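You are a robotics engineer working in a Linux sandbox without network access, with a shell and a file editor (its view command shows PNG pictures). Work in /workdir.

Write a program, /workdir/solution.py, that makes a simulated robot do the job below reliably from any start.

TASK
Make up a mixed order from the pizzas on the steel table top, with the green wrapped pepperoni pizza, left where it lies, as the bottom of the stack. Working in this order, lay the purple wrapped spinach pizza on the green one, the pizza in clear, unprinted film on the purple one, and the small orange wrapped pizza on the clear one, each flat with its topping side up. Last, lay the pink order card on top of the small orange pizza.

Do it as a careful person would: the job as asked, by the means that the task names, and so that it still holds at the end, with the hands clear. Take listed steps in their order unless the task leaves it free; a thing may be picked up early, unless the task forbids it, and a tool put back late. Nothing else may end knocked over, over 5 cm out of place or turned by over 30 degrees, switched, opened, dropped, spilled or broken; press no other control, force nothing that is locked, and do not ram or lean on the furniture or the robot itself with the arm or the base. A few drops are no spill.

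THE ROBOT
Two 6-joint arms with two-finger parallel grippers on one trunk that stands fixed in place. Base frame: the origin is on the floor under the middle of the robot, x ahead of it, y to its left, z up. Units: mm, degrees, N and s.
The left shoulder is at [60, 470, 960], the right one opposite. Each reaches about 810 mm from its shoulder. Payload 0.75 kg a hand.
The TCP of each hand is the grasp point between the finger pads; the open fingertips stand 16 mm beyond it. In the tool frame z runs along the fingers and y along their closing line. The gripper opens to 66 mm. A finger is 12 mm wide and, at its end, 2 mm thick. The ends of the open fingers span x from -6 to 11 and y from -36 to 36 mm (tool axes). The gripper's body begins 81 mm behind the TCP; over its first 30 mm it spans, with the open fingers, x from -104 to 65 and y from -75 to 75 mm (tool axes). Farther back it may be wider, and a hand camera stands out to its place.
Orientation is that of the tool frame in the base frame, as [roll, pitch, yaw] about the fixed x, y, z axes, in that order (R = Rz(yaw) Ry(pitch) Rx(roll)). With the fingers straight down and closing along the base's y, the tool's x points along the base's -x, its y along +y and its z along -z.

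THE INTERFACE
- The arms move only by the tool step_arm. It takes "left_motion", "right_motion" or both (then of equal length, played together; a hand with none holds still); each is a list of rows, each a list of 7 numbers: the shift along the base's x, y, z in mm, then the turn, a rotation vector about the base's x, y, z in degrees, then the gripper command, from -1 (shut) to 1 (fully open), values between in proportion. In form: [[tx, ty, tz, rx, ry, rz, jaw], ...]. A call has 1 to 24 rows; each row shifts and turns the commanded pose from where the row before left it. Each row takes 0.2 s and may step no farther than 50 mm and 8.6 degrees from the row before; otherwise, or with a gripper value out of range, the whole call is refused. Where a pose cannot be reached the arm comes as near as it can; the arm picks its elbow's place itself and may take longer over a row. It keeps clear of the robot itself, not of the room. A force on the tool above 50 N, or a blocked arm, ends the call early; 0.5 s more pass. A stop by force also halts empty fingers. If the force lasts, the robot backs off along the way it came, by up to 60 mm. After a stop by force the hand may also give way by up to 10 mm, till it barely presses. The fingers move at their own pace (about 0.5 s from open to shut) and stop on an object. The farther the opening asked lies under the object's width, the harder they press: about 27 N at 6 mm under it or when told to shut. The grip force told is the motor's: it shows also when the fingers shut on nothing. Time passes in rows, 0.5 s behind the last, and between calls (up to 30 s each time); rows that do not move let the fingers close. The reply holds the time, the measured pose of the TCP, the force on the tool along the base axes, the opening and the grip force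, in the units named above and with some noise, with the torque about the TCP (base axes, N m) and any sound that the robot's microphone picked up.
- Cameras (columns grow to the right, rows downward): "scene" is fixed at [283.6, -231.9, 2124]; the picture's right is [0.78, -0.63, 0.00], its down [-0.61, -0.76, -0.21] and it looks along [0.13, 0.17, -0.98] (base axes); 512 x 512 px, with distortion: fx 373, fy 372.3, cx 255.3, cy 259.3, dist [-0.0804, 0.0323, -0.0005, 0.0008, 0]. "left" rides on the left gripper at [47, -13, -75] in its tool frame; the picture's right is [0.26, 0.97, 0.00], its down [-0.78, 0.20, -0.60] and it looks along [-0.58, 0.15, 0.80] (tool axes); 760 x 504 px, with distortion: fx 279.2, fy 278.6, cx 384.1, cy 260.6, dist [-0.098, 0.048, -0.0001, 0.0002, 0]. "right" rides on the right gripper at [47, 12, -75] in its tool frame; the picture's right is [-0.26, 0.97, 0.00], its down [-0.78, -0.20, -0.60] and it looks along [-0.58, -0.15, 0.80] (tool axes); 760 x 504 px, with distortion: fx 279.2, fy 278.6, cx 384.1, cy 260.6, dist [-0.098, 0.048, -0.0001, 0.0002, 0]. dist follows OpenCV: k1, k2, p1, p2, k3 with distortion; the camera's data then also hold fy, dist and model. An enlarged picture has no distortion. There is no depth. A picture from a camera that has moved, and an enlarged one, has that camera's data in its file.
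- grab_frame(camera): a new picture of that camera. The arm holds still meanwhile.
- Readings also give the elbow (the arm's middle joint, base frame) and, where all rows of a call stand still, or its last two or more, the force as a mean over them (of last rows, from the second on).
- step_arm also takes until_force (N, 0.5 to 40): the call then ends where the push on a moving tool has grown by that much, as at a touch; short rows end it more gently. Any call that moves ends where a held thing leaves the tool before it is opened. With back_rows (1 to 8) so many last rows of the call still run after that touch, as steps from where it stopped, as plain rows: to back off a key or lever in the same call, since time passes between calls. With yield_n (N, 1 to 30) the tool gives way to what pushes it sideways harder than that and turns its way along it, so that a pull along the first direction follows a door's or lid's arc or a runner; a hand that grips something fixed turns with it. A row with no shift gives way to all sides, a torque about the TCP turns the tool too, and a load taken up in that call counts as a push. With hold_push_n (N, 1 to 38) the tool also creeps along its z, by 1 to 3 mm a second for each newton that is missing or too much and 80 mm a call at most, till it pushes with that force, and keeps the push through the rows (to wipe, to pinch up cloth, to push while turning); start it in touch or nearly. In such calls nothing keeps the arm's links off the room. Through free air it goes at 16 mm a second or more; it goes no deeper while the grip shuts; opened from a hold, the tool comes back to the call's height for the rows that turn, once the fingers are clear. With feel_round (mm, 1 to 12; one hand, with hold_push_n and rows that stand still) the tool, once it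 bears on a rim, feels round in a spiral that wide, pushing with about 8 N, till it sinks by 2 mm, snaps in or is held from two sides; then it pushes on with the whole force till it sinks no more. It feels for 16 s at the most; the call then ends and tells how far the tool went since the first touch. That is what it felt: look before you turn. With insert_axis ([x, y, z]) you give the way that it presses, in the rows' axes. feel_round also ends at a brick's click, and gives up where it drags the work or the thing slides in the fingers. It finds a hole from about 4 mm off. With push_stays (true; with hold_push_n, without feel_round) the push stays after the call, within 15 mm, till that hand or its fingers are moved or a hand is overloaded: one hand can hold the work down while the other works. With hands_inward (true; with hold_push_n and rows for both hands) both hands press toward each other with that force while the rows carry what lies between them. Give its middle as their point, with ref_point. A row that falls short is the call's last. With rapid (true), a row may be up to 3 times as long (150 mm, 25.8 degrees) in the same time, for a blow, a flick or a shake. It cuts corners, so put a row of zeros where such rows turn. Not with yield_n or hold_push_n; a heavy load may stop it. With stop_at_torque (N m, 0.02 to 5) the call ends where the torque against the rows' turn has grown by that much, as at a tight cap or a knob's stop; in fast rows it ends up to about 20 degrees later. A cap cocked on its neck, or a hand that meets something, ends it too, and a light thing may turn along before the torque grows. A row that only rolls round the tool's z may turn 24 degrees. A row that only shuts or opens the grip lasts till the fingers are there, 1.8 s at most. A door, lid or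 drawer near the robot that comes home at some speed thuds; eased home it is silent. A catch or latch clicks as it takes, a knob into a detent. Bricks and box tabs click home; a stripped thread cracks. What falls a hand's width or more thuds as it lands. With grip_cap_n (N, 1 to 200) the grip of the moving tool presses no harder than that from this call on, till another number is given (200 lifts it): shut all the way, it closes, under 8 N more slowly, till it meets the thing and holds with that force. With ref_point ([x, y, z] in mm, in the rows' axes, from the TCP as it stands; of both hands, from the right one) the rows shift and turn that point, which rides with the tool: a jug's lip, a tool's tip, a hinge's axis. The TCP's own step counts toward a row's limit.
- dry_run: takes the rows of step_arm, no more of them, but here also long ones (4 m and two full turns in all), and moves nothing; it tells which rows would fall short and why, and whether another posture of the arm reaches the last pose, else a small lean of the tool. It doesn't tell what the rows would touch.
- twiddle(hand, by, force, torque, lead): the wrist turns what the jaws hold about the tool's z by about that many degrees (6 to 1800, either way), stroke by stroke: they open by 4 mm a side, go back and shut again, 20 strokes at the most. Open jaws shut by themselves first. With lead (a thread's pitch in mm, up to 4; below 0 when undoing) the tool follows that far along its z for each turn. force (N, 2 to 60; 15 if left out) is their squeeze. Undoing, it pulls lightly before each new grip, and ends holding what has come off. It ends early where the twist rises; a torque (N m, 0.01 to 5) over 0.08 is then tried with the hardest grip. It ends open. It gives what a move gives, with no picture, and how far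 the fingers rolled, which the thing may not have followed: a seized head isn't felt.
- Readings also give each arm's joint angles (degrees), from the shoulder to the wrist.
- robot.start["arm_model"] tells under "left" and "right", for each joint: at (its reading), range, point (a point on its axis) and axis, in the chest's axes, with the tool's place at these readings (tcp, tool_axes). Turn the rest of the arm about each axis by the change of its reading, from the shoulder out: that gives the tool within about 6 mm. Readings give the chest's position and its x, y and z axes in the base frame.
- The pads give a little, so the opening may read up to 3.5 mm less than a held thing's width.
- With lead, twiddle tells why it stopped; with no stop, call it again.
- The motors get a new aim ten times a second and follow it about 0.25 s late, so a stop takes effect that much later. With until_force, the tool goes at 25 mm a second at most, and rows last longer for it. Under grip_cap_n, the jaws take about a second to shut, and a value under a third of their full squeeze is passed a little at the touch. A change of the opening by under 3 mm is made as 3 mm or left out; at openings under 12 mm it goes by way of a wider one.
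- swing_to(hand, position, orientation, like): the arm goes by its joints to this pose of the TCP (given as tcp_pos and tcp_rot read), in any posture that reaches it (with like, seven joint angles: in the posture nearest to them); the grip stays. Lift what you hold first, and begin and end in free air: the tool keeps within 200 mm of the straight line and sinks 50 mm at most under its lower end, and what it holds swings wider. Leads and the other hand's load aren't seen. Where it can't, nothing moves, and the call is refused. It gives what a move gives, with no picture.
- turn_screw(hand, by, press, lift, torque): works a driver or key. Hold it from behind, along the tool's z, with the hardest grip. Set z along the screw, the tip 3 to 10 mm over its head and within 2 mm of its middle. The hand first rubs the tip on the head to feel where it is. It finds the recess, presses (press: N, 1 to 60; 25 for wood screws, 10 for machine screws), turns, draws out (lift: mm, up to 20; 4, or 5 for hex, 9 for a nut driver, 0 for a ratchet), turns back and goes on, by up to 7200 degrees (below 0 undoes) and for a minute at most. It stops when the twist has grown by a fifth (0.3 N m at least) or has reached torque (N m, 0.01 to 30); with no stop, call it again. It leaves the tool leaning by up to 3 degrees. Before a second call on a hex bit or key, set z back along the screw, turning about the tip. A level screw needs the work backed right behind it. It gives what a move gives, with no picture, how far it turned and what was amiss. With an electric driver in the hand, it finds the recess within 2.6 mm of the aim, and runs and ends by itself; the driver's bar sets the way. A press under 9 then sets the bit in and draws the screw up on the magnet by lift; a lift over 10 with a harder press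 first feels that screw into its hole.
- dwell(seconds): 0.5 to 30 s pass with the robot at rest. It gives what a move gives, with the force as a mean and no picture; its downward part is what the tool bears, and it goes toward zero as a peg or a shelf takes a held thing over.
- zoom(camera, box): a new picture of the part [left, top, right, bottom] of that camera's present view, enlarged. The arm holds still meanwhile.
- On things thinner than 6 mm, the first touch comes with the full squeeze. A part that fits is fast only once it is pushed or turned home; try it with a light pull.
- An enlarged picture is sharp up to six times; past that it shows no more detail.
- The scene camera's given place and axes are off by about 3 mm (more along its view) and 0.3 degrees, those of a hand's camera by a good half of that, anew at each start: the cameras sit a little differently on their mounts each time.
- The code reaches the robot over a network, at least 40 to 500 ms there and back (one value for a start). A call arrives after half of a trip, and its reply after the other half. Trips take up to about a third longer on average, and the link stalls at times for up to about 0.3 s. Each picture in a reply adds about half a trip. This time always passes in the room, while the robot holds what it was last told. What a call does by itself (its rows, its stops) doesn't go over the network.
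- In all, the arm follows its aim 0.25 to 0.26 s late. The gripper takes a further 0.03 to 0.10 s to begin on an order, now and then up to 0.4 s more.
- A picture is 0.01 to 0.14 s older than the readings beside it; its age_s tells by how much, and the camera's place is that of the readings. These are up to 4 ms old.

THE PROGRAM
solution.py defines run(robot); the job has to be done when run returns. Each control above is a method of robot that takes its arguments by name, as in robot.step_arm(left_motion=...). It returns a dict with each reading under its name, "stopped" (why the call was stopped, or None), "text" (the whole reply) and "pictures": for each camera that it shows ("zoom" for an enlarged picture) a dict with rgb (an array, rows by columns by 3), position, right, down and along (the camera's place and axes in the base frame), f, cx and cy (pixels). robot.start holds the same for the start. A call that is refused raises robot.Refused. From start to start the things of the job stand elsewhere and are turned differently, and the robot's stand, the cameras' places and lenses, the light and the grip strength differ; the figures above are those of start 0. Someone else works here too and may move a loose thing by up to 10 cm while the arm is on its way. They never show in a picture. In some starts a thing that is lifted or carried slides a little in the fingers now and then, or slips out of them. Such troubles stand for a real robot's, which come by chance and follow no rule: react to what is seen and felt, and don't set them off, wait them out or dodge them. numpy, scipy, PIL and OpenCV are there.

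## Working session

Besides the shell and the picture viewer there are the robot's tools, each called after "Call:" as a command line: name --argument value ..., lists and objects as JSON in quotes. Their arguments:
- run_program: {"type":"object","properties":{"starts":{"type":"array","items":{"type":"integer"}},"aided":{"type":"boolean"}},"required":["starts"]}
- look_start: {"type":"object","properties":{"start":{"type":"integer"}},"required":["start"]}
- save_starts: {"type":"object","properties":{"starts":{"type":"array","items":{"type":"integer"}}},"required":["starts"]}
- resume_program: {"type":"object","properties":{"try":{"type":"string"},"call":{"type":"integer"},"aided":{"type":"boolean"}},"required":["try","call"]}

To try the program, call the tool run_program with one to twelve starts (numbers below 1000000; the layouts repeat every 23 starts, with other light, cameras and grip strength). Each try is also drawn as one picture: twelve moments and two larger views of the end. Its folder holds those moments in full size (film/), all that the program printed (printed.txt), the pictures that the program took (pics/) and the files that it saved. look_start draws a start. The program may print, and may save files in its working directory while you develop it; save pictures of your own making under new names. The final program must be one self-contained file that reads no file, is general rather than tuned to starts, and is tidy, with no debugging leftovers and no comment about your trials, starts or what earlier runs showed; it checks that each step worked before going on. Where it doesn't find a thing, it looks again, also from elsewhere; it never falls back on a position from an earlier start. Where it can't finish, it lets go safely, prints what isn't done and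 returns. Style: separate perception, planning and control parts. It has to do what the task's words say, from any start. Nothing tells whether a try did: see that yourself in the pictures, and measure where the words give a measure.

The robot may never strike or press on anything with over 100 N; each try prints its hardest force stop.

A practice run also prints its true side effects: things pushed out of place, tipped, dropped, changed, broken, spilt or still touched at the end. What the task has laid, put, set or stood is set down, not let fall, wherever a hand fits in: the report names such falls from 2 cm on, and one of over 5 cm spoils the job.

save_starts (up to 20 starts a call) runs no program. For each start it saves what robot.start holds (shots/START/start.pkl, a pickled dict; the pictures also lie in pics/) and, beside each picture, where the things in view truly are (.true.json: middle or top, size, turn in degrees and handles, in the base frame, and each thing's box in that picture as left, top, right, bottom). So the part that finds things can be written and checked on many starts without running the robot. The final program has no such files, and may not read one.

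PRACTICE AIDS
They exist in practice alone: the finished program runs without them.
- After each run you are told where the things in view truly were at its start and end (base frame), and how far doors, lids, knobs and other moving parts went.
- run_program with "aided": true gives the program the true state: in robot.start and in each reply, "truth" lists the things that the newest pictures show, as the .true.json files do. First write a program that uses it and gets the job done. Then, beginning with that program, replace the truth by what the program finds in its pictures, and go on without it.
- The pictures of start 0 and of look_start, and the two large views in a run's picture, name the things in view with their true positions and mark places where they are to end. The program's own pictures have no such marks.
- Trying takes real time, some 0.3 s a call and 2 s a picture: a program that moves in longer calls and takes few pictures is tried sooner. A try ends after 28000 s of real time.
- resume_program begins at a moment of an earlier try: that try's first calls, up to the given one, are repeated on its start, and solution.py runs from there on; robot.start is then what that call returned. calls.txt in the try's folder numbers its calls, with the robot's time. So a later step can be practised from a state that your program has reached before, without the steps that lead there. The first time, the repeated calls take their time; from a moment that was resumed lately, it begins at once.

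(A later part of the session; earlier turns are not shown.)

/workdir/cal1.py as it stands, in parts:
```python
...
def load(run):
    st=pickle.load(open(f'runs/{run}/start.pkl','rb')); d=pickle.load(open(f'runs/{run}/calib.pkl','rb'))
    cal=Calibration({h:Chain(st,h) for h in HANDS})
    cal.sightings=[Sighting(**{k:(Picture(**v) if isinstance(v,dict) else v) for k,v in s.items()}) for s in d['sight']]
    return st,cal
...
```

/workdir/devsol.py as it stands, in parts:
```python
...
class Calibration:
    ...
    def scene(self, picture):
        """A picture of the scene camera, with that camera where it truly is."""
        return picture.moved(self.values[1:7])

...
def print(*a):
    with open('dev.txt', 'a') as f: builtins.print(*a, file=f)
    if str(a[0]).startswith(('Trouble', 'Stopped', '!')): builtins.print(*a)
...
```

```bash
cd /workdir && cat src/f_ctrl.py && diff src/e_plan.py src_028/e_plan.py
```

```text
# ------------------------------------------------------------------ control

class Arm:
    """Moves one hand through true poses.

    The joints stop short of their command by friction and sag under weight, so the command leads
    them by that much.  How much it is, is learned from the moves through free air.
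    """
    # Per joint, in degrees: friction, friction and sag per m of the arm's own leverage, sag per N m of load.
    LAG = np.array([[0.15, 0, 0, 0], [0.53, 1.0, 1.8, 0.15], [0.43, 0, 1.4, 0.15],
                    [0.18, 0, 3.5, 0.5], [0.24, 0, 3.8, 0.5], [0.13, 0, 0, 0]])
    LAG_SPREAD = np.array([[0.05, 0, 0, 0], [0.1, 0.2, 0.3, 0.06], [0.08, 0.1, 0.5, 0.08],
                           [0.06, 0, 2, 0.3], [0.06, 0, 2, 0.3], [0.04, 0, 0, 0]])

    def __init__(self, robot, hand, calibration):
        self.robot, self.hand = robot, hand
        self.chain, self.reach = calibration.nominal[hand], Reach(hand, calibration)
        self.reading = robot.start
        self.opening = FULL_OPENING
        self.load = (0.0, 0.0)      # downward force on the hand, and how far beyond the TCP it acts
        self.command = self.chain.forward(self.joints)
        self.command_known = False
        self.aim = self.pose        # where the last move was to end
        self.senses = np.zeros(6)   # which way each joint moved last
        self.lag = self.LAG.copy()
        self.lag_doubt = np.array([np.diag(spread ** 2) for spread in self.LAG_SPREAD])

    @property
    def joints(self):
        return np.array(self.reading[f"{self.hand}_joint angles"])[Chain.MOVING]

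    @property
    def pose(self):
        return self.reach.pose(self.joints)

    @property
    def width(self):
        return self.reading[f"{self.hand}_width"]

    @property
    def holding(self):
        return self.opening == 0 and self.width > 0.5

    def _lag_terms(self, joints):
        force, beyond = self.load
        own, load = self.chain.leverage(joints, beyond)
        return np.stack([-self.senses, -self.senses * np.abs(own), own, force * load], axis=1)

    def _learn(self, aim, moved):
        terms, misses = self._lag_terms(aim), self.joints - aim
        LOG.append(dict(cam='lag', hand=self.hand, terms=terms, misses=misses, moved=moved, lag=self.lag.copy()))  #DEV
        for joint in np.flatnonzero(moved & (np.abs(misses) < 1)):
            doubt = self.lag_doubt[joint] @ terms[joint]
            gain = doubt / (terms[joint] @ doubt + 0.1 ** 2)
            self.lag[joint] += gain * misses[joint]
            self.lag_doubt[joint] -= np.outer(gain, doubt)

    def _check_stop(self):
        stop = self.reading["stopped"] or next((key for key in self.reading if "out of reach" in key), None)
        if stop:
            lead = np.sum(self.lag * self._lag_terms(self.joints), axis=1)
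            self.command, self.command_known = self.chain.forward(self.joints - lead), False
            raise Trouble(f"the {self.hand} arm stopped: {stop}")

    def _play(self, commands, **options):
        """Send the arm through commanded poses, a row to each, or more where a row can't step so far."""
        rows, reached, (position, rot) = [], [], self.command
        for next_position, next_rot in commands:
            shift, twist = next_position - position, turn_between(rot, next_rot)
            count = 1 + int(max(np.linalg.norm(shift) / 45, np.linalg.norm(twist) / 8))
            for _ in range(count):
                position, rot = position + shift / count, turn(twist / count) @ rot
                rows.append([*(np.r_[shift, twist] / count).tolist(), 2 * self.opening / FULL_OPENING - 1])
                reached.append((position, rot))
        for first in range(0, len(rows), 24):
            self.reading = self.robot.step_arm(**{f"{self.hand}_motion": rows[first:first + 24]}, **options)
            self.command = reached[first:first + 24][-1]
            self._check_stop()

    def move(self, poses, step=25.0, free=True, **options):
        """Go straight through poses, by `step` mm a row; `free` says that nothing is touched."""
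        if not poses:
            return
        path = self.reach.path(self.joints, poses, step, 0.0)
        if path is None:
            raise Trouble(f"the {self.hand} arm can't go that way")
        last, runs, commands = self.joints, np.zeros(6), []
        for aim in path:
            moving = np.abs(aim - last) > 0.06
            senses = np.where(moving, np.sign(aim - last), self.senses)
            runs = runs * (senses == self.senses) + np.abs(aim - last) * moving
            last, self.senses = np.where(moving, aim, last), senses
            commands.append(self.chain.forward(aim - np.sum(self.lag * self._lag_terms(aim), axis=1)))
        self.aim = poses[-1]
        self._play(commands, **options)
        miss = np.linalg.norm(self.pose.tip - poses[-1].tip)
        dev_move(self, poses[-1], free)  #DEV
        if free and self.command_known:
            if miss > 15:
                raise Trouble(f"the {self.hand} hand is held {miss:.0f} mm off its aim")
            self._learn(last, runs > 0.4)

    def press_along(self, goal, force, step):
        """Bear down with a force and slide to `goal`; the robot shifts the commanded pose for that."""
        self.command_known = False
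        self.move([self.aim] * 8 + [goal], step, free=False, hold_push_n=force, insert_axis=[0, 0, -1])

    def swing(self, aim):
        """Go by the joints to a posture, which fixes the commanded pose; False if the robot finds no way."""
        (position, rot), senses = self.chain.forward(aim), np.sign(aim - self.joints)
        try:
            self.reading = self.robot.swing_to(
                hand=self.hand, position=position.tolist(), like=np.insert(aim, 2, 0).tolist(),
                orientation=Rotation.from_matrix(rot).as_euler("xyz", degrees=True).tolist())
        except self.robot.Refused:
            print('swing refused', self.joints, aim)  #DEV
            return False
        dev_move(self, self.reach.pose(aim), 'swing')  #DEV
        self.command, self.command_known, self.senses = (position, rot), True, senses
        self._check_stop()
        return True

    def travel(self, route):
        """Go along a route; False if its swing can't be made."""
        before, posture, after = route
        self.move(before)
        if posture is not None and not self.swing(posture):
            return False
        self.move(after)
        return True

    def grip(self, *openings):
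        """Take the fingers through openings; a stop on the way doesn't leave them half shut."""
        for opening in openings:
            if opening != self.opening:
                self.opening = opening
                with suppress(Trouble):
                    self._play([self.command])

    def release(self):
        """Open by steps, so that the lower finger lets the thing down gently."""
        self.load = (0.0, 0.0)
        self.grip(*np.minimum(self.width + np.array([4, 10, 16, FULL_OPENING]), FULL_OPENING))

    def picture(self):
        """A new picture of the hand's camera, with that camera given in the tool's frame."""
        picture = Picture.of(self.robot.grab_frame(camera=self.hand)["pictures"][self.hand])
        rot = Rotation.from_euler("xyz", self.reading[f"{self.hand}_tcp_rot"], degrees=True).as_matrix()
        return replace(picture, position=(picture.position - self.reading[f"{self.hand}_tcp_pos"]) @ rot,
                       axes=rot.T @ picture.axes)


class SceneCamera:
    """Takes pictures from above; their camera is given as it is read, not as it is calibrated."""

    def __init__(self, robot):
        self.robot = robot
        self.frame = Picture.of(robot.start["pictures"]["scene"])

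    def whole(self):
        return Picture.of(self.robot.grab_frame(camera="scene")["pictures"]["scene"])

    def zoom(self, centre, reach):
        pixels = self.frame.project(centre + SPOKES * reach)
        size = np.array(self.frame.rgb.shape[1::-1])
        side = min(int(np.ptp(pixels, axis=0).max()), size.min())
        corner = np.clip((pixels.min(axis=0) + pixels.max(axis=0) - side) / 2, 0, size - side).astype(int)
        box = np.r_[corner, corner + side].tolist()
        return Picture.of(self.robot.zoom(camera="scene", box=box)["pictures"]["zoom"])


296,302c296,304
<     for pitches in ((75, 60, 48), (38, 28, 20)):
<         for spot, pitch, skew, reach in product(spots, pitches, (0, 25, -25), reaches):
<             rot = hand_rot(reach.hand, reach.bearing(spot) + SIDE[reach.hand] * skew, pitch, 90)
<             on = Pose(spot + UP * 6 * np.cos(np.radians(pitch)), rot)
<             poses = [on.shifted(UP * 25), on, on.shifted(shift), on.shifted(shift + UP * 60)]
<             if all(world.clearance(pose, DRAG_OPENING) > 0 for pose in poses):
<                 yield Move(reach.hand, poses)
---
>     for pitch in (75, 60, 48, 38, 28, 20):
>         for skew in (0, 25, -25):
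>             for reach in reaches:
>                 rot = hand_rot(reach.hand, reach.bearing(spots[0]) + SIDE[reach.hand] * skew, pitch, 90)
>                 for spot in spots:
>                     on = Pose(spot + UP * 6 * np.cos(np.radians(pitch)), rot)
>                     poses = [on.shifted(UP * 25), on, on.shifted(shift), on.shifted(shift + UP * 60)]
>                     if all(world.clearance(pose, DRAG_OPENING) > 0 for pose in poses):
>                         yield Move(reach.hand, poses)
324c326
<     """Ways to carry the held card in over the table, then over `base`, and to dip its far edge onto that.
---
>     """Ways to carry the held card over `base` and dip its far edge onto it.
330,331d331
<     room = level_distance(card.middle, base.top) - card.radius - base.radius
<     inside = start.shifted((start.ahead + heading(yaw_of(base.top - start.tip))) * np.clip(room / 2, 0, 33) + UP * 25)
343,345c343,346
<             raised = inside.at_height(above.tip[2])
<             turned = Pose(raised.tip, hand_rot(reach.hand, reach.bearing(raised.tip) + SIDE[reach.hand] * skew, 27))
<             yield Move(reach.hand, [inside, raised, turned, above, dip, down, out, out.shifted(UP * 40)])
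---
>             raised = Pose(at_height(start.tip, above.tip[2]),
>                           hand_rot(reach.hand, reach.bearing(start.tip) + SIDE[reach.hand] * skew, 27))
>             yield Move(reach.hand, [start.at_height(above.tip[2]), raised, above, dip,
>                                     down, out, out.shifted(UP * 40)])
```

```bash
cd /workdir && cat src/a_head.py src/e_plan.py
```

```text
"""Stack three pizzas on the green one and lay the order card on top.

Each pizza is clamped at the part of its rim that overhangs the table, laid on the stack with
the lower finger just clear of it, and pushed to the middle.  The card is taken by its faces at
the table's edge.  Units are mm and degrees, in the base frame.

Parts: geometry and arm model, perception, calibration, planning, control, the job.
"""
from collections import Counter
from contextlib import suppress
from copy import copy
from dataclasses import dataclass, replace
from itertools import product

import cv2
import numpy as np
from scipy import ndimage, signal, stats
from scipy.optimize import least_squares
from scipy.spatial.transform import Rotation

HANDS = ("left", "right")
SIDE = {"left": 1.0, "right": -1.0}
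UP = np.array([0.0, 0.0, 1.0])
TIP = 16.0                  # the fingertips stand this far beyond the TCP
FULL_OPENING = 66.0


class Trouble(Exception):
    """A step did not work; the message says what was seen or felt."""


# ------------------------------------------------------------------ planning

GRIP_SHARE = 0.45           # how far the fingers should reach over a pizza's rim, of its radius
PINCH_DEPTH = 16.0          # how far they should reach over the card's edge
CARD_OPENING = 24.0         # lets the card tip down between the fingers
DRAG_OPENING = 14.0         # two fingertips side by side keep a dragged thing from turning
EDGE_GAP = 7.0              # between the lower fingertip and the table or the stack
SAFE_HEIGHT = 200.0         # of the TCP over the table, for swings and long moves


@dataclass
class Pose:
    """A pose of the hand, given by the point between its fingertips."""
    tip: np.ndarray
    rot: np.ndarray

    @classmethod
    def of_tcp(cls, position, rot):
        return cls(position + rot[:, 2] * TIP, rot)

    @property
    def tcp(self):
        return self.tip - self.ahead * TIP

    @property
    def ahead(self):
        return self.rot[:, 2]

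    def shifted(self, shift):
        return Pose(self.tip + shift, self.rot)

    def at_height(self, z):
        return Pose(at_height(self.tip, z), self.rot)


def hand_rot(hand, yaw, pitch=0.0, roll=0.0):
    """Fingers pointing toward `yaw` and down by `pitch`.

    At roll 0 one finger is above the other, with the camera on the inner side; at roll 90 they
    are side by side, with the camera below.
    """
    flat = np.array([[0, 0, 1.0], [0, 1.0, 0], [-1.0, 0, 0]])
    return turn(UP * yaw) @ turn([0, pitch, 0]) @ turn([SIDE[hand] * (roll - 90), 0, 0]) @ flat


def hand_outline(opening):
    """Points on the outside of the fingers, the gripper's body and its camera, from between the fingertips."""
    fingers = [(x, side * (opening / 2 + thick), -back)
               for back, thick, wide in ((0, 3, 5), (20, 11, 9), (40, 20, 13), (65, 38, 18), (97, 42, 25))
               for x in (-wide, wide) for side in (-1, 1)]
    body = [(x, side * y, -back) for back in (97, 130) for side in (-1, 1)
            for x, y in ((-104, 30), (-70, 30), (-35, 75), (35, 75), (65, 35))]
    camera = [(x, side * 40, -back) for x, back in ((75, 72), (95, 100)) for side in (-1, 1)]
    return np.array(fingers + body + camera, float)


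@dataclass
class World:
    """What has been seen of the table and of the things that lie on it."""
    table: Table
    pizzas: dict
    card: Card = None

    def floor(self, middle, base, radius=0.0):
        """The height under the middle of a thing that lies on `base` or on the table, or of a disc that leans."""
        beyond = level_distance(middle, base.top) - base.radius
        share = 1.0 if beyond <= 0 else radius / (radius + beyond) * np.clip((radius + 2 - beyond) / 16, 0, 1)
        return self.table.z + share * (base.top[2] - self.table.z)

    def clearance(self, pose, opening, handled=None):
        """The least gap between a hand and the table or any pizza but the handled one."""
        points = pose.tip + hand_outline(opening) @ pose.rot.T
        gaps = [np.maximum(-self.table.depth(points), points[:, 2] - self.table.z)]
        for pizza in self.pizzas.values():
            if pizza.kind is not getattr(handled, "kind", None):
                beside = np.linalg.norm((points - pizza.top)[:, :2], axis=1) - pizza.radius
                gaps.append(np.maximum(beside, points[:, 2] - pizza.top[2]))
        return float(np.min(gaps))


class Reach:
    """Which ways one arm can go; poses are true ones, joint angles are as they are read."""

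    def __init__(self, hand, calibration):
        self.hand, self.calibration = hand, calibration

    @property
    def chain(self):
        return self.calibration.chains[self.hand]

    def pose(self, joints):
        return Pose.of_tcp(*self.chain.forward(joints))

    def bearing(self, point):
        return yaw_of(point - self.chain.shoulder)

    def allows(self, joints, margin=2.0):
        """Inside the joints' ranges, not folded onto itself, and with neither elbow nor wrist straight."""
        low, high = self.chain.limits.T
        return min(*(joints - low - 1), *(high - joints - 1),
                   joints[2] - 26, 164 - joints[2], abs(joints[4]) - 10) > margin

    @staticmethod
    def untwisted(joints):
        return abs(joints[3]) < 110

    def postures(self, pose):
        """Joint angles for a pose, with the forearm not twisted over."""
        near = [-SIDE[self.hand] * self.bearing(pose.tcp - 200 * pose.ahead), 10, 120, 0, -50, 90]
        joints = self.chain.inverse(pose.tcp, pose.rot, near)
        if joints is None:
            return []
        both = (np.array([joints, joints * [1, 1, 1, 1, -1, 1] + [0, 0, 0, 180, 0, 180]]) + 180) % 360 - 180
        return [posture for posture in both[np.argsort(np.abs(both[:, 3]))]
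                if self.allows(posture) and self.untwisted(posture)]

    def path(self, joints, poses, step=25.0, margin=2.0):
        """Joint angles, row by row, for straight moves through poses; None if the arm can't."""
        rows = []
        for goal in poses:
            start = self.pose(joints)
            shift, twist = goal.tip - start.tip, turn_between(start.rot, goal.rot)
            count = int(np.ceil(max(np.linalg.norm(shift), 5 * np.linalg.norm(twist), 0.1) / step))
            for share in np.arange(1, count + 1) / count:
                pose = Pose(start.tip + shift * share, turn(twist * share) @ start.rot)
                last, joints = joints, self.chain.inverse(pose.tcp, pose.rot, joints)
                if joints is None or not self.allows(joints, margin) or max(abs(joints - last)) > 30 - 2.5 * margin:
                    return None
                rows.append(joints)
        return rows

    def route(self, joints, poses, world):
        """A way to the first pose from which the others can be gone through; None if there is none.

        It is given as the poses to pass, the posture to swing to then (or None), and more poses.
        """
        def leads_on(rows):
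            return rows and self.untwisted(rows[-1]) and self.path(rows[-1], poses)

        def free(rows):
            return all(world.clearance(self.pose(row), FULL_OPENING) > margin for row in rows)

        here, goal, safe = self.pose(joints), poses[0], world.table.z + SAFE_HEIGHT
        margin = min([40] + [world.clearance(end, FULL_OPENING) - 2 for end in (here, goal)])
        rows = self.path(joints, [goal])
        if leads_on(rows) and free(rows):
            return [goal], None, []
        rise = self.way_up(joints, safe)
        for nearer in (0, 50, 100):
            above = goal.at_height(max(safe, goal.tip[2])).shifted(-heading(self.bearing(goal.tip)) * nearer)
            descent = [goal.shifted(UP * (above.tip[2] - goal.tip[2]) / 3), goal]
            rows = self.path(joints, rise + [above] + descent)
            if leads_on(rows) and free(rows):
                return rise + [above] + descent, None, []
            for posture in self.postures(above):
                rows = self.path(posture, descent)
                if leads_on(rows) and free(rows):
                    return rise, posture, descent
        return None

    def way_up(self, joints, height):
        """The pose straight above the hand that is nearest to a height, as a list; empty if there is none."""
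        here = self.pose(joints)
        ways = ([here.at_height(z)] for z in np.arange(height, here.tip[2], -15))
        return next((way for way in ways if self.path(joints, way, margin=0.5)), [])

    def way_out(self, joints, rise):
        """Poses that raise the hand a little and draw it back along its fingers; empty if there are none."""
        here = self.pose(joints).shifted(UP * rise)
        ways = ([here, here.shifted(-here.ahead * back)] for back in (85, 70, 55, 40, 20))
        return next((way for way in ways if self.path(joints, way, margin=0.5)), [])


@dataclass
class Move:
    """Poses for one hand; it goes to the first through free air."""
    hand: str
    poses: list
    depth: float = 0.0      # of a grip


@dataclass
class Hold:
    """A pizza in the fingers, as it lay when the hand was at `pose`."""
    pizza: Pizza
    pose: Pose
    gape: float = 0.0       # how far its weight has prised the fingers open

    @property
    def pitch(self):
        """A carried pizza droops, so the fingers point up a little."""
        return -3 - np.clip(1.5 * self.gape, 0, 4)

    @property
    def depth(self):
        return self.pizza.radius - level_distance(self.pizza.top, self.pose.tip)

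    @property
    def firm(self):
        return self.gape < 3.5 and self.depth > 0.6 * GRIP_SHARE * self.pizza.radius

    def pizza_at(self, pose):
        lever = turn(UP * (yaw_of(pose.ahead) - yaw_of(self.pose.ahead))) @ (self.pizza.top - self.pose.tip)
        return replace(self.pizza, top=pose.tip + at_height(lever, self.pizza.thickness / 2 - 1))


def rest_posture(reach, table):
    """Joint angles that keep an arm high and out of the scene camera's view of the table."""
    tip = at_height(reach.chain.shoulder + [320, SIDE[reach.hand] * 60, 0], table.z + SAFE_HEIGHT)
    return reach.postures(Pose(tip, hand_rot(reach.hand, reach.bearing(tip))))[0]


def view_moves(reach, point, side, pitch, roll):
    """Ways to look at a point with the hand's camera, the nearest to the wished one first."""
    hand, outward = reach.hand, SIDE[reach.hand]
    for distance in (250, 215):
        for more_pitch in (0, -12, 12):
            for more_side in (0, 10, -10, 20, -20):
                yaw = reach.bearing(point) + outward * (side + more_side)
                slope = np.radians(38 + max(pitch + more_pitch, 0) / 3)
                sight = heading(yaw + outward * 15 * np.cos(np.radians(roll))) * np.cos(slope) - UP * np.sin(slope)
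                yield Move(hand, [Pose.of_tcp(point - sight * distance,
                                              hand_rot(hand, yaw, pitch + more_pitch, roll))])


def grip_moves(hand, world, thing, depth, rise, gap):
    """Ways to slip the fingers `depth` deep over what overhangs the table: a stand-off and the grip.

    The hand is `rise` higher than the thing's middle, so that it presses neither that nor anything
    tucked under it onto the table, and the fingertips stay `gap` off the edge.  Where the thing
    overhangs too little, two more poses draw it farther out and take the opened fingers off it.
    """
    table = world.table
    for skew in (0, 8, -8, 16, -16, 25, -25, 35, -35):
        yaw = yaw_of(table.inward) - SIDE[hand] * skew
        ahead = heading(yaw)
        rim = thing.middle + UP * rise - ahead * thing.extent(ahead)
        room = min(depth, (-table.depth(rim) - gap - 5 * abs(ahead @ table.along)) / (ahead @ table.inward))
        poses = [Pose(rim + ahead * room, hand_rot(hand, yaw))]
        if room < 0.94 * depth - 2:
            poses.append(poses[0].shifted(-table.inward * (depth - room + 2)))
            poses.append(poses[1].shifted(-ahead * (room + 12)))
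        for stand_off in (40, 25, 12):
            ready = Pose(rim - ahead * stand_off, poses[0].rot)
            if room > 3 and all(world.clearance(pose, FULL_OPENING, thing) > 2 for pose in (ready, poses[0])):
                yield Move(hand, [ready] + poses, room)


def lay_moves(hand, world, start, hold, base):
    """Ways to carry a held pizza low over the table and onto `base`, those nearest its middle first.

    The pizza ends as far in as it can while the lower finger has room to open.
    """
    table, pizza = world.table, hold.pizza_at(start)
    lever, lift = at_height(pizza.middle - start.tip, 0), base.top[2] + pizza.thickness / 2 + 28
    options = []
    for skew in np.arange(-40, 41, 5.0):
        yaw = yaw_of(table.inward) + skew
        rot, held = hand_rot(hand, yaw, -0.5), turn(UP * (yaw - yaw_of(start.ahead))) @ lever
        down = Pose(base.top - held / np.linalg.norm(held) * base.radius + UP * (pizza.thickness / 2 + 1), rot)
        while world.clearance(down, FULL_OPENING, pizza) < EDGE_GAP:
            blocked = World(table, {}).clearance(down, FULL_OPENING) < EDGE_GAP
            down = down.shifted(-table.inward if blocked else -heading(yaw))
        off_middle = level_distance(down.tip + held, base.top)
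        if off_middle < base.radius - 15 and table.depth((down.tip + held + base.top) / 2) > 12:
            options.append((off_middle + 0.3 * abs(skew + SIDE[hand] * 20), down))
    for _, down in sorted(options, key=lambda option: option[0]):
        gap = level_distance(pizza.top, base.top) - pizza.radius - base.radius - 45
        beside = start.shifted(table.along * np.sign((base.top - pizza.top) @ table.along) * max(gap, 0))
        above = Pose(at_height(down.tip, lift), hand_rot(hand, yaw_of(down.ahead), hold.pitch))
        raised = Pose(at_height(beside.tip, lift), hand_rot(hand, yaw_of(start.ahead), hold.pitch))
        yield Move(hand, [beside, raised, above, down])


def push_moves(reaches, world, pizza, target):
    """Ways to push a pizza's middle to `target` with shut fingers: before, after, and drawn back."""
    way = heading(yaw_of(target - pizza.top))
    begin = pizza.middle - way * (pizza.radius + 18)
    end = at_height(target, begin[2]) - way * pizza.radius
    for reach in reaches:
        for pitch, roll in ((10, 0), (0, 0), (20, 0), (50, 90), (35, 90), (70, 90)):
            for skew in (0, 12, -12, 25, -25, 45, -45):
                rot = hand_rot(reach.hand, yaw_of(way) + skew, pitch, roll)
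                poses = [Pose(begin, rot), Pose(end, rot), Pose(begin, rot)]
                if all(world.clearance(pose, 0, pizza) > 2 for pose in poses):
                    yield Move(reach.hand, poses)


def press_spots(world, pizza):
    """Spots on the near side of a pizza's top."""
    return [pizza.top - world.table.inward * (pizza.radius - inside) for inside in (55, 40, 25)]


def drag_moves(reaches, world, spots, shift):
    """Ways to press the fingertips on one of the spots and draw it along: above, on, moved, off."""
    for pitches in ((75, 60, 48), (38, 28, 20)):
        for spot, pitch, skew, reach in product(spots, pitches, (0, 25, -25), reaches):
            rot = hand_rot(reach.hand, reach.bearing(spot) + SIDE[reach.hand] * skew, pitch, 90)
            on = Pose(spot + UP * 6 * np.cos(np.radians(pitch)), rot)
            poses = [on.shifted(UP * 25), on, on.shifted(shift), on.shifted(shift + UP * 60)]
            if all(world.clearance(pose, DRAG_OPENING) > 0 for pose in poses):
                yield Move(reach.hand, poses)


def way_to_edge(world, thing, overhang):
    """The shift that makes a thing overhang the table's edge by so much, clear of the other things."""
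    table = world.table
    others = [other for other in (*world.pizzas.values(), world.card) if other and other is not thing]
    depth = thing.extent(table.inward) - overhang

    def gap(other, shift):
        return level_distance(thing.middle + shift, other.middle) - thing.radius - other.radius

    def cost(shift):
        return np.linalg.norm(shift) + sum(
            other.radius / 14 * max(0, min(gap(other, 0), 0) * (1 - share) + 15 * share - gap(other, shift * share))
            for other in others for share in np.linspace(0.2, 1, 5))

    return min((table.inward * (depth - table.depth(thing.middle)) + table.along * aside
                for aside in range(-250, 251, 5)), key=cost)


def card_moves(reach, start, card, base):
    """Ways to carry the held card in over the table, then over `base`, and to dip its far edge onto that.

    The last three poses are for the opened hand: the lower finger lets the near edge down,
    draws out from under it, and rises.
    """
    held = (card.corners - start.tip) @ start.rot * [1, 0, 1]
    room = level_distance(card.middle, base.top) - card.radius - base.radius
    inside = start.shifted((start.ahead + heading(yaw_of(base.top - start.tip))) * np.clip(room / 2, 0, 33) + UP * 25)
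    for short in (0, 20, 40, 60, 75):
        for skew in (25, 35, 16, 45):
            yaw = reach.bearing(base.top) + SIDE[reach.hand] * skew
            level, dipped, steep = (hand_rot(reach.hand, yaw, pitch) for pitch in (0, 27, 42))
            flat_tip = base.top - heading(yaw) * short - level @ held.mean(axis=0)
            far = held[np.argmax(held[:, 2])]
            dip = Pose(flat_tip + (level - dipped) @ far + UP * 3, dipped)
            opened = steep[:, 1] * np.sign(steep[2, 1]) * (CARD_OPENING / 2 + 3)
            down = Pose(flat_tip + opened + UP * 5, steep)
            out = down.shifted(UP * 5 - heading(yaw) * (18 - held[:, 2].min()))
            above = dip.shifted(UP * 18)
            raised = inside.at_height(above.tip[2])
            turned = Pose(raised.tip, hand_rot(reach.hand, reach.bearing(raised.tip) + SIDE[reach.hand] * skew, 27))
            yield Move(reach.hand, [inside, raised, turned, above, dip, down, out, out.shifted(UP * 40)])
```

```bash
cd /workdir && cat src/[a-y]_*.py | grep -v '#DEV$' > /tmp/cur.py; diff final_031.py /tmp/cur.py
```

```text
8a9
> from collections import Counter
11a13
> from itertools import product
421,423c423,424
< def find_card(picture, near, reach):
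<     """The pink card within `reach` of `near`: a patch of its size, or a smaller one with square corners."""
<     view = TopView(picture, near, np.add(reach, 80), 1.0 if np.max(reach) < 250 else 2.5)
---
> def pink_patches(picture, view):
>     """Pink areas of a view, whole and also cut along their inner edges, each with whether it is bluish."""
427,439c428,449
<     pink = np.minimum(red - green, 2 * (blue - green) + 0.5 * (red - green)) * view.valid
<     bluish = blue - green - 0.25 * (red - green)
<     patches, _ = ndimage.label(ndimage.binary_opening((pink > 0.13 * red + 5) & (green > 0.42 * red), iterations=2))
<     best, best_area = None, 0.3
<     for label in 1 + np.flatnonzero(np.bincount(patches.ravel())[1:] * view.scale ** 2 > 2000):
<         patch = patches == label
<         patch = ndimage.binary_dilation(patch, iterations=3) & (pink > np.median(pink[patch]) / 2)
<         cells = np.argwhere(ndimage.binary_fill_holes(patch)).astype(np.float32)
<         box = cv2.minAreaRect(cells)
<         card, fill = Card(view.point(cv2.boxPoints(box))), len(cells) / (box[1][0] * box[1][1] + 1)
<         likely = fill > 0.7 if card.whole else fill > 0.87 and np.median(bluish[patch]) > 0
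<         if likely and card.size.max() < 1.2 and card.size.prod() * fill > best_area:
<             best, best_area = card, card.size.prod() * fill
---
>     pinkness = np.minimum(red - green, 2 * (blue - green) + 0.5 * (red - green)) * view.valid
>     blueness = blue - green - 0.25 * (red - green)
>     pink = (pinkness > 0.13 * red + 5) & (green > 0.42 * red)
>     for mask in (pink, pink & (np.hypot(*np.gradient(green)) < 0.03 * green)):
>         patches, _ = ndimage.label(ndimage.binary_opening(mask, iterations=2))
>         for label in 1 + np.flatnonzero(np.bincount(patches.ravel())[1:] * view.scale ** 2 > 2000):
>             patch = patches == label
>             patch = ndimage.binary_dilation(patch, iterations=3) & (pinkness > np.median(pinkness[patch]) / 2)
>             yield ndimage.binary_fill_holes(patch), np.median(blueness[patch]) > 0
> 
> 
> def find_card(picture, near, reach):
>     """The pink card within `reach` of `near`: a patch of its size, or a smaller one with square corners."""
>     view = TopView(picture, near, np.add(reach, 80), 1.0 if np.max(reach) < 250 else 2.5)
>     best, best_likeness = None, 0.25
>     for patch, bluish in pink_patches(picture, view):
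>         box = cv2.minAreaRect(np.argwhere(patch).astype(np.float32))
>         card, fill = Card(view.point(cv2.boxPoints(box))), patch.sum() / (box[1][0] * box[1][1] + 1)
>         likeness = fill * np.minimum(card.size, 1 / card.size).prod()
>         likely = likeness > 0.65 if card.whole else fill > 0.87 and bluish
>         if likely and card.size.max() < 1.2 and likeness > best_likeness + 0.05:
>             best, best_likeness = card, likeness
900,908c910,916
<     for pitch in (75, 60, 48, 38, 28, 20):
<         for skew in (0, 25, -25):
<             for reach in reaches:
<                 rot = hand_rot(reach.hand, reach.bearing(spots[0]) + SIDE[reach.hand] * skew, pitch, 90)
<                 for spot in spots:
<                     on = Pose(spot + UP * 6 * np.cos(np.radians(pitch)), rot)
<                     poses = [on.shifted(UP * 25), on, on.shifted(shift), on.shifted(shift + UP * 60)]
<                     if all(world.clearance(pose, DRAG_OPENING) > 0 for pose in poses):
<                         yield Move(reach.hand, poses)
---
>     for pitches in ((75, 60, 48), (38, 28, 20)):
>         for spot, pitch, skew, reach in product(spots, pitches, (0, 25, -25), reaches):
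>             rot = hand_rot(reach.hand, reach.bearing(spot) + SIDE[reach.hand] * skew, pitch, 90)
>             on = Pose(spot + UP * 6 * np.cos(np.radians(pitch)), rot)
>             poses = [on.shifted(UP * 25), on, on.shifted(shift), on.shifted(shift + UP * 60)]
>             if all(world.clearance(pose, DRAG_OPENING) > 0 for pose in poses):
>                 yield Move(reach.hand, poses)
930c938
<     """Ways to carry the held card over `base` and dip its far edge onto it.
---
>     """Ways to carry the held card in over the table, then over `base`, and to dip its far edge onto that.
935a944,945
>     room = level_distance(card.middle, base.top) - card.radius - base.radius
>     inside = start.shifted((start.ahead + heading(yaw_of(base.top - start.tip))) * np.clip(room / 2, 0, 33) + UP * 25)
947,950c957,959
<             raised = Pose(at_height(start.tip, above.tip[2]),
<                           hand_rot(reach.hand, reach.bearing(start.tip) + SIDE[reach.hand] * skew, 27))
<             yield Move(reach.hand, [start.at_height(above.tip[2]), raised, above, dip,
<                                     down, out, out.shifted(UP * 40)])
---
>             raised = inside.at_height(above.tip[2])
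>             turned = Pose(raised.tip, hand_rot(reach.hand, reach.bearing(raised.tip) + SIDE[reach.hand] * skew, 27))
>             yield Move(reach.hand, [inside, raised, turned, above, dip, down, out, out.shifted(UP * 40)])
1053c1062
<     def press_along(self, goal, force):
---
>     def press_along(self, goal, force, step):
1056c1065
<         self.move([self.aim] * 8 + [goal], 6, free=False, hold_push_n=force, insert_axis=[0, 0, -1])
---
>         self.move([self.aim] * 8 + [goal], step, free=False, hold_push_n=force, insert_axis=[0, 0, -1])
1138c1147
<         self.card_drags = 0     # how often the card has been dragged toward the table's edge
---
>         self.drags = Counter()  # how often each thing has been dragged
1266c1275
<             if card:
---
>             if card and (card.whole or self.world.table.depth(card.middle) > 0):
1268c1277
<         raise Trouble("the card isn't to be seen")
---
>         raise Trouble("the card isn't to be seen on the table")
1335c1344
<     def drag(self, spots, shift, force):
---
>     def drag(self, spots, shift, force, step):
1342c1351
<         arm.press_along(moved, force)
---
>         arm.press_along(moved, force, step)
1346a1356,1361
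>     def drag_to_edge(self, thing, name, spots, overhang, force):
>         """Drag a thing till it overhangs the table; a repeat goes slowly, so that the fingertips slip less."""
>         self.drags[name] += 1
>         if not self.drag(spots, way_to_edge(self.world, thing, overhang), force, 6 if self.drags[name] == 1 else 0.8):
>             raise Trouble(f"no arm reaches the {name}")
> 
1371,1372c1386,1387
<             return not (self.push(pizza, base.top) or off_middle > ASKEW
<                         and self.drag(press_spots(self.world, pizza), at_height(base.top - pizza.top, 0), 2))
---
>             spots, shift = press_spots(self.world, pizza), at_height(base.top - pizza.top, 0)
>             return not (self.push(pizza, base.top) or off_middle > ASKEW and self.drag(spots, shift, 2, 6))
1395,1396c1410
<             if not self.drag(press_spots(self.world, pizza), way_to_edge(self.world, pizza, 35), 10):
<                 raise Trouble(f"no arm reaches the {pizza.kind.name}")
---
>             self.drag_to_edge(pizza, pizza.kind.name, press_spots(self.world, pizza), 35, 10)
1469c1483
<         least, gap = (10, EDGE_GAP) if self.card_drags < 2 else (5, 3)      # a shallow pinch is the last resort
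---
>         least, gap = (10, EDGE_GAP) if self.drags["card"] < 2 else (5, 3)   # a shallow pinch is the last resort
1474,1475d1487
<             self.card_drags += 1
<             shift = way_to_edge(self.world, card, PINCH_DEPTH + EDGE_GAP + 4)
1477,1478c1489,1490
<             if not self.drag([card.middle + away * card.extent(away) * share for share in (0, 0.35, 0.7)], shift, 4):
<                 raise Trouble("no arm reaches the card")
---
>             spots = [card.middle + away * card.extent(away) * share for share in (0, 0.35, 0.7)]
>             self.drag_to_edge(card, "card", spots, PINCH_DEPTH + EDGE_GAP + 4, 4)
1520c1532
<         for _ in range(14):
---
>         for _ in range(20):
```

```bash
cd /workdir && cat sab1.py; echo ------; cat sab2.py; echo ------; cat sab3.py; echo -----; cat sm.py; ls runs | tail -40; sed -n 1,60p src/c_perc.py
```

```text
SABOTAGE = {'p': ['before'], 'c': ['before'], 'o': ['before'], None: ['high']}
------
SABOTAGE = {'p': ['high'], 'c': ['high'], 'o': ['high'], None: ['high']}
------
SABOTAGE = {'p': ['before'], 'c': ['before'], 'o': ['high'], None: ['high']}
-----
import sys,re,glob; F=0
for pat in sys.argv[1:]:
  for d in sorted(glob.glob(f'runs/{pat}*'),key=lambda d:int(d.split('start')[1])):
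    o=d[5:]+':'; prev=''
    for l in open(d+'/dev.txt'):
        if m:=re.match(r'== (pizza (\w)\S* pizza|card) off (\d+) overhang (\S+)',l): o+=f' {(m[2] or "K").upper()}{m[3]}'+(f'/{m[4]}' if int(m[3])>110 else '')
        elif m:=re.match(r'(gripped|pinched) depth (\d+) width (\S+)( of (\S+) force (\S+))?',l): o+=f' g{m[2]}'+(f'w{float(m[3])-float(m[5]):+.0f}' if m[5] and abs(float(m[3])-float(m[5]))>1.2 else ''); F=m[6] or F
        elif m:=re.match(r'held: width (\S+) -> (\S+) \[(.*)\]',l):
            v=[float(x) for x in m[3].split()]; t=re.search(r"'tilt', (\d+)",prev); o+=f' [{"t"+t[1] if t else ""}'+(f' dw{float(m[2])-float(m[1]):.1f}' if abs(float(m[2])-float(m[1]))>.15 else '')+(f' s{v[0]:.0f},{v[2]:.0f}' if max(map(abs,v))>2.5 else '')+']'
        elif l.startswith(('Trouble','Stopped','!')): o+=' <'+l.strip()[:60]+'>'
        elif l.startswith('Done: lay'): o+=' |'
        prev=l
    print(o,'F',F)
031_start330
031_start354
031_start380
031_start404
031_start428
031_start453
031_start478
031_start502
032_start13
032_start19
032_start20
032_start21
032_start32
032_start35
032_start37
032_start39
032_start47
032_start48
032_start76
032_start77
033_start13
033_start19
033_start21
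033_start23
033_start32
033_start35
033_start37
033_start39
033_start47
033_start48
033_start52
033_start76
034_start20
034_start23
034_start32
034_start35
034_start47
034_start48
034_start52
034_start76
# ------------------------------------------------------------------ perception

@dataclass(frozen=True)
class Kind:
    """What a sort of pizza looks like; `thickness` and `circle` are shares of its radius."""
    name: str
    radii: tuple        # the least and the greatest radius to look for
    thickness: float
    circle: float       # where its top turns darker outward: the label's ring, or the crust
    hue: float = None   # of the label's ring against the label's ground; None without a label


GREEN = Kind("green pizza", (122, 162), 0.147, 0.756, -165)
PURPLE = Kind("purple pizza", (122, 162), 0.147, 0.756, -90)
CLEAR = Kind("clear-wrapped pizza", (119, 158), 0.115, 0.946)
ORANGE = Kind("orange pizza", (104, 140), 0.170, 0.746, 55)
STACK_ORDER = (GREEN, PURPLE, CLEAR, ORANGE)
CARD_SIZE = np.array([127.0, 76.0])
CARD_THICKNESS = 2.0
# The open fingers' outline as the right hand's camera sees it, in the tool's frame.
FINGER_OUTLINE = np.array([[[18.5, -42.3, -24.5], [8.5, -32.9, 15.6], [-1.8, -33.0, 15.7], [-17.2, -33.2, -55.6]],
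                           [[-11.8, 33.6, -64.8], [-1.8, 32.6, 15.9], [9.0, 32.5, 15.1], [21.7, 45.3, -34.8]]])
SPOKES = np.array([heading(angle) for angle in range(0, 360, 2)])


@dataclass
class Pizza:
    kind: Kind
    top: np.ndarray     # the middle of its upper face
    radius: float

    @property
    def thickness(self):
        return self.kind.thickness * self.radius

    @property
    def middle(self):
        return self.top - UP * self.thickness / 2

    def extent(self, _direction):
        return self.radius


@dataclass
class Card:
    corners: np.ndarray

    @property
    def middle(self):
        return self.corners.mean(axis=0)

    @property
    def sides(self):
        return self.corners[[1, 3]] - self.corners[0]

    @property
    def size(self):
        """Its length and width as they are seen, in shares of an order card's."""
        return np.sort(np.linalg.norm(self.sides, axis=1))[::-1] / CARD_SIZE
```

```bash
cd /workdir && python3 - <<'E'
import json,glob
for s in [0,1,2,5,6,7,8,9,12,13,14,15,16,18,19,20,21]:
    fs=glob.glob(f'shots/{s}/**/*scene.true.json',recursive=True)
    if not fs: print(s,'none'); continue
    d=json.load(open(fs[0]))
    if s==0: print(json.dumps(d)[:2500])
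E
```

```text
{"time_s": 0.0, "things": [{"name": "wrapped pizza", "centre": [595.0, 201.0, 907.0], "size": [294.0, 294.0, 22.0], "yaw": 177.0, "tilt": 0, "foot_top_z": [897.0, 918.0], "box": [206, 148, 290, 226]}, {"name": "wrapped pizza", "centre": [580.0, -104.0, 907.0], "size": [294.0, 294.0, 22.0], "yaw": 177.0, "tilt": 0, "foot_top_z": [897.0, 918.0], "box": [257, 212, 345, 298]}, {"name": "clear-wrapped pizza", "centre": [559.0, 503.0, 905.0], "size": [287.0, 287.0, 16.0], "yaw": 177.0, "tilt": 0, "foot_top_z": [897.0, 913.0], "box": [150, 99, 229, 169]}, {"name": "small wrapped pizza", "centre": [560.0, -404.0, 909.0], "size": [254.0, 254.0, 22.0], "yaw": 177.0, "tilt": 1, "foot_top_z": [896.0, 921.0], "box": [317, 289, 396, 368]}, {"name": "order card", "centre": [500.0, -556.0, 898.0], "size": [127.0, 76.0, 2.0], "yaw": -93.0, "tilt": 1, "foot_top_z": [896.0, 900.0], "box": [352, 361, 395, 401]}]}
20 none
21 none
```

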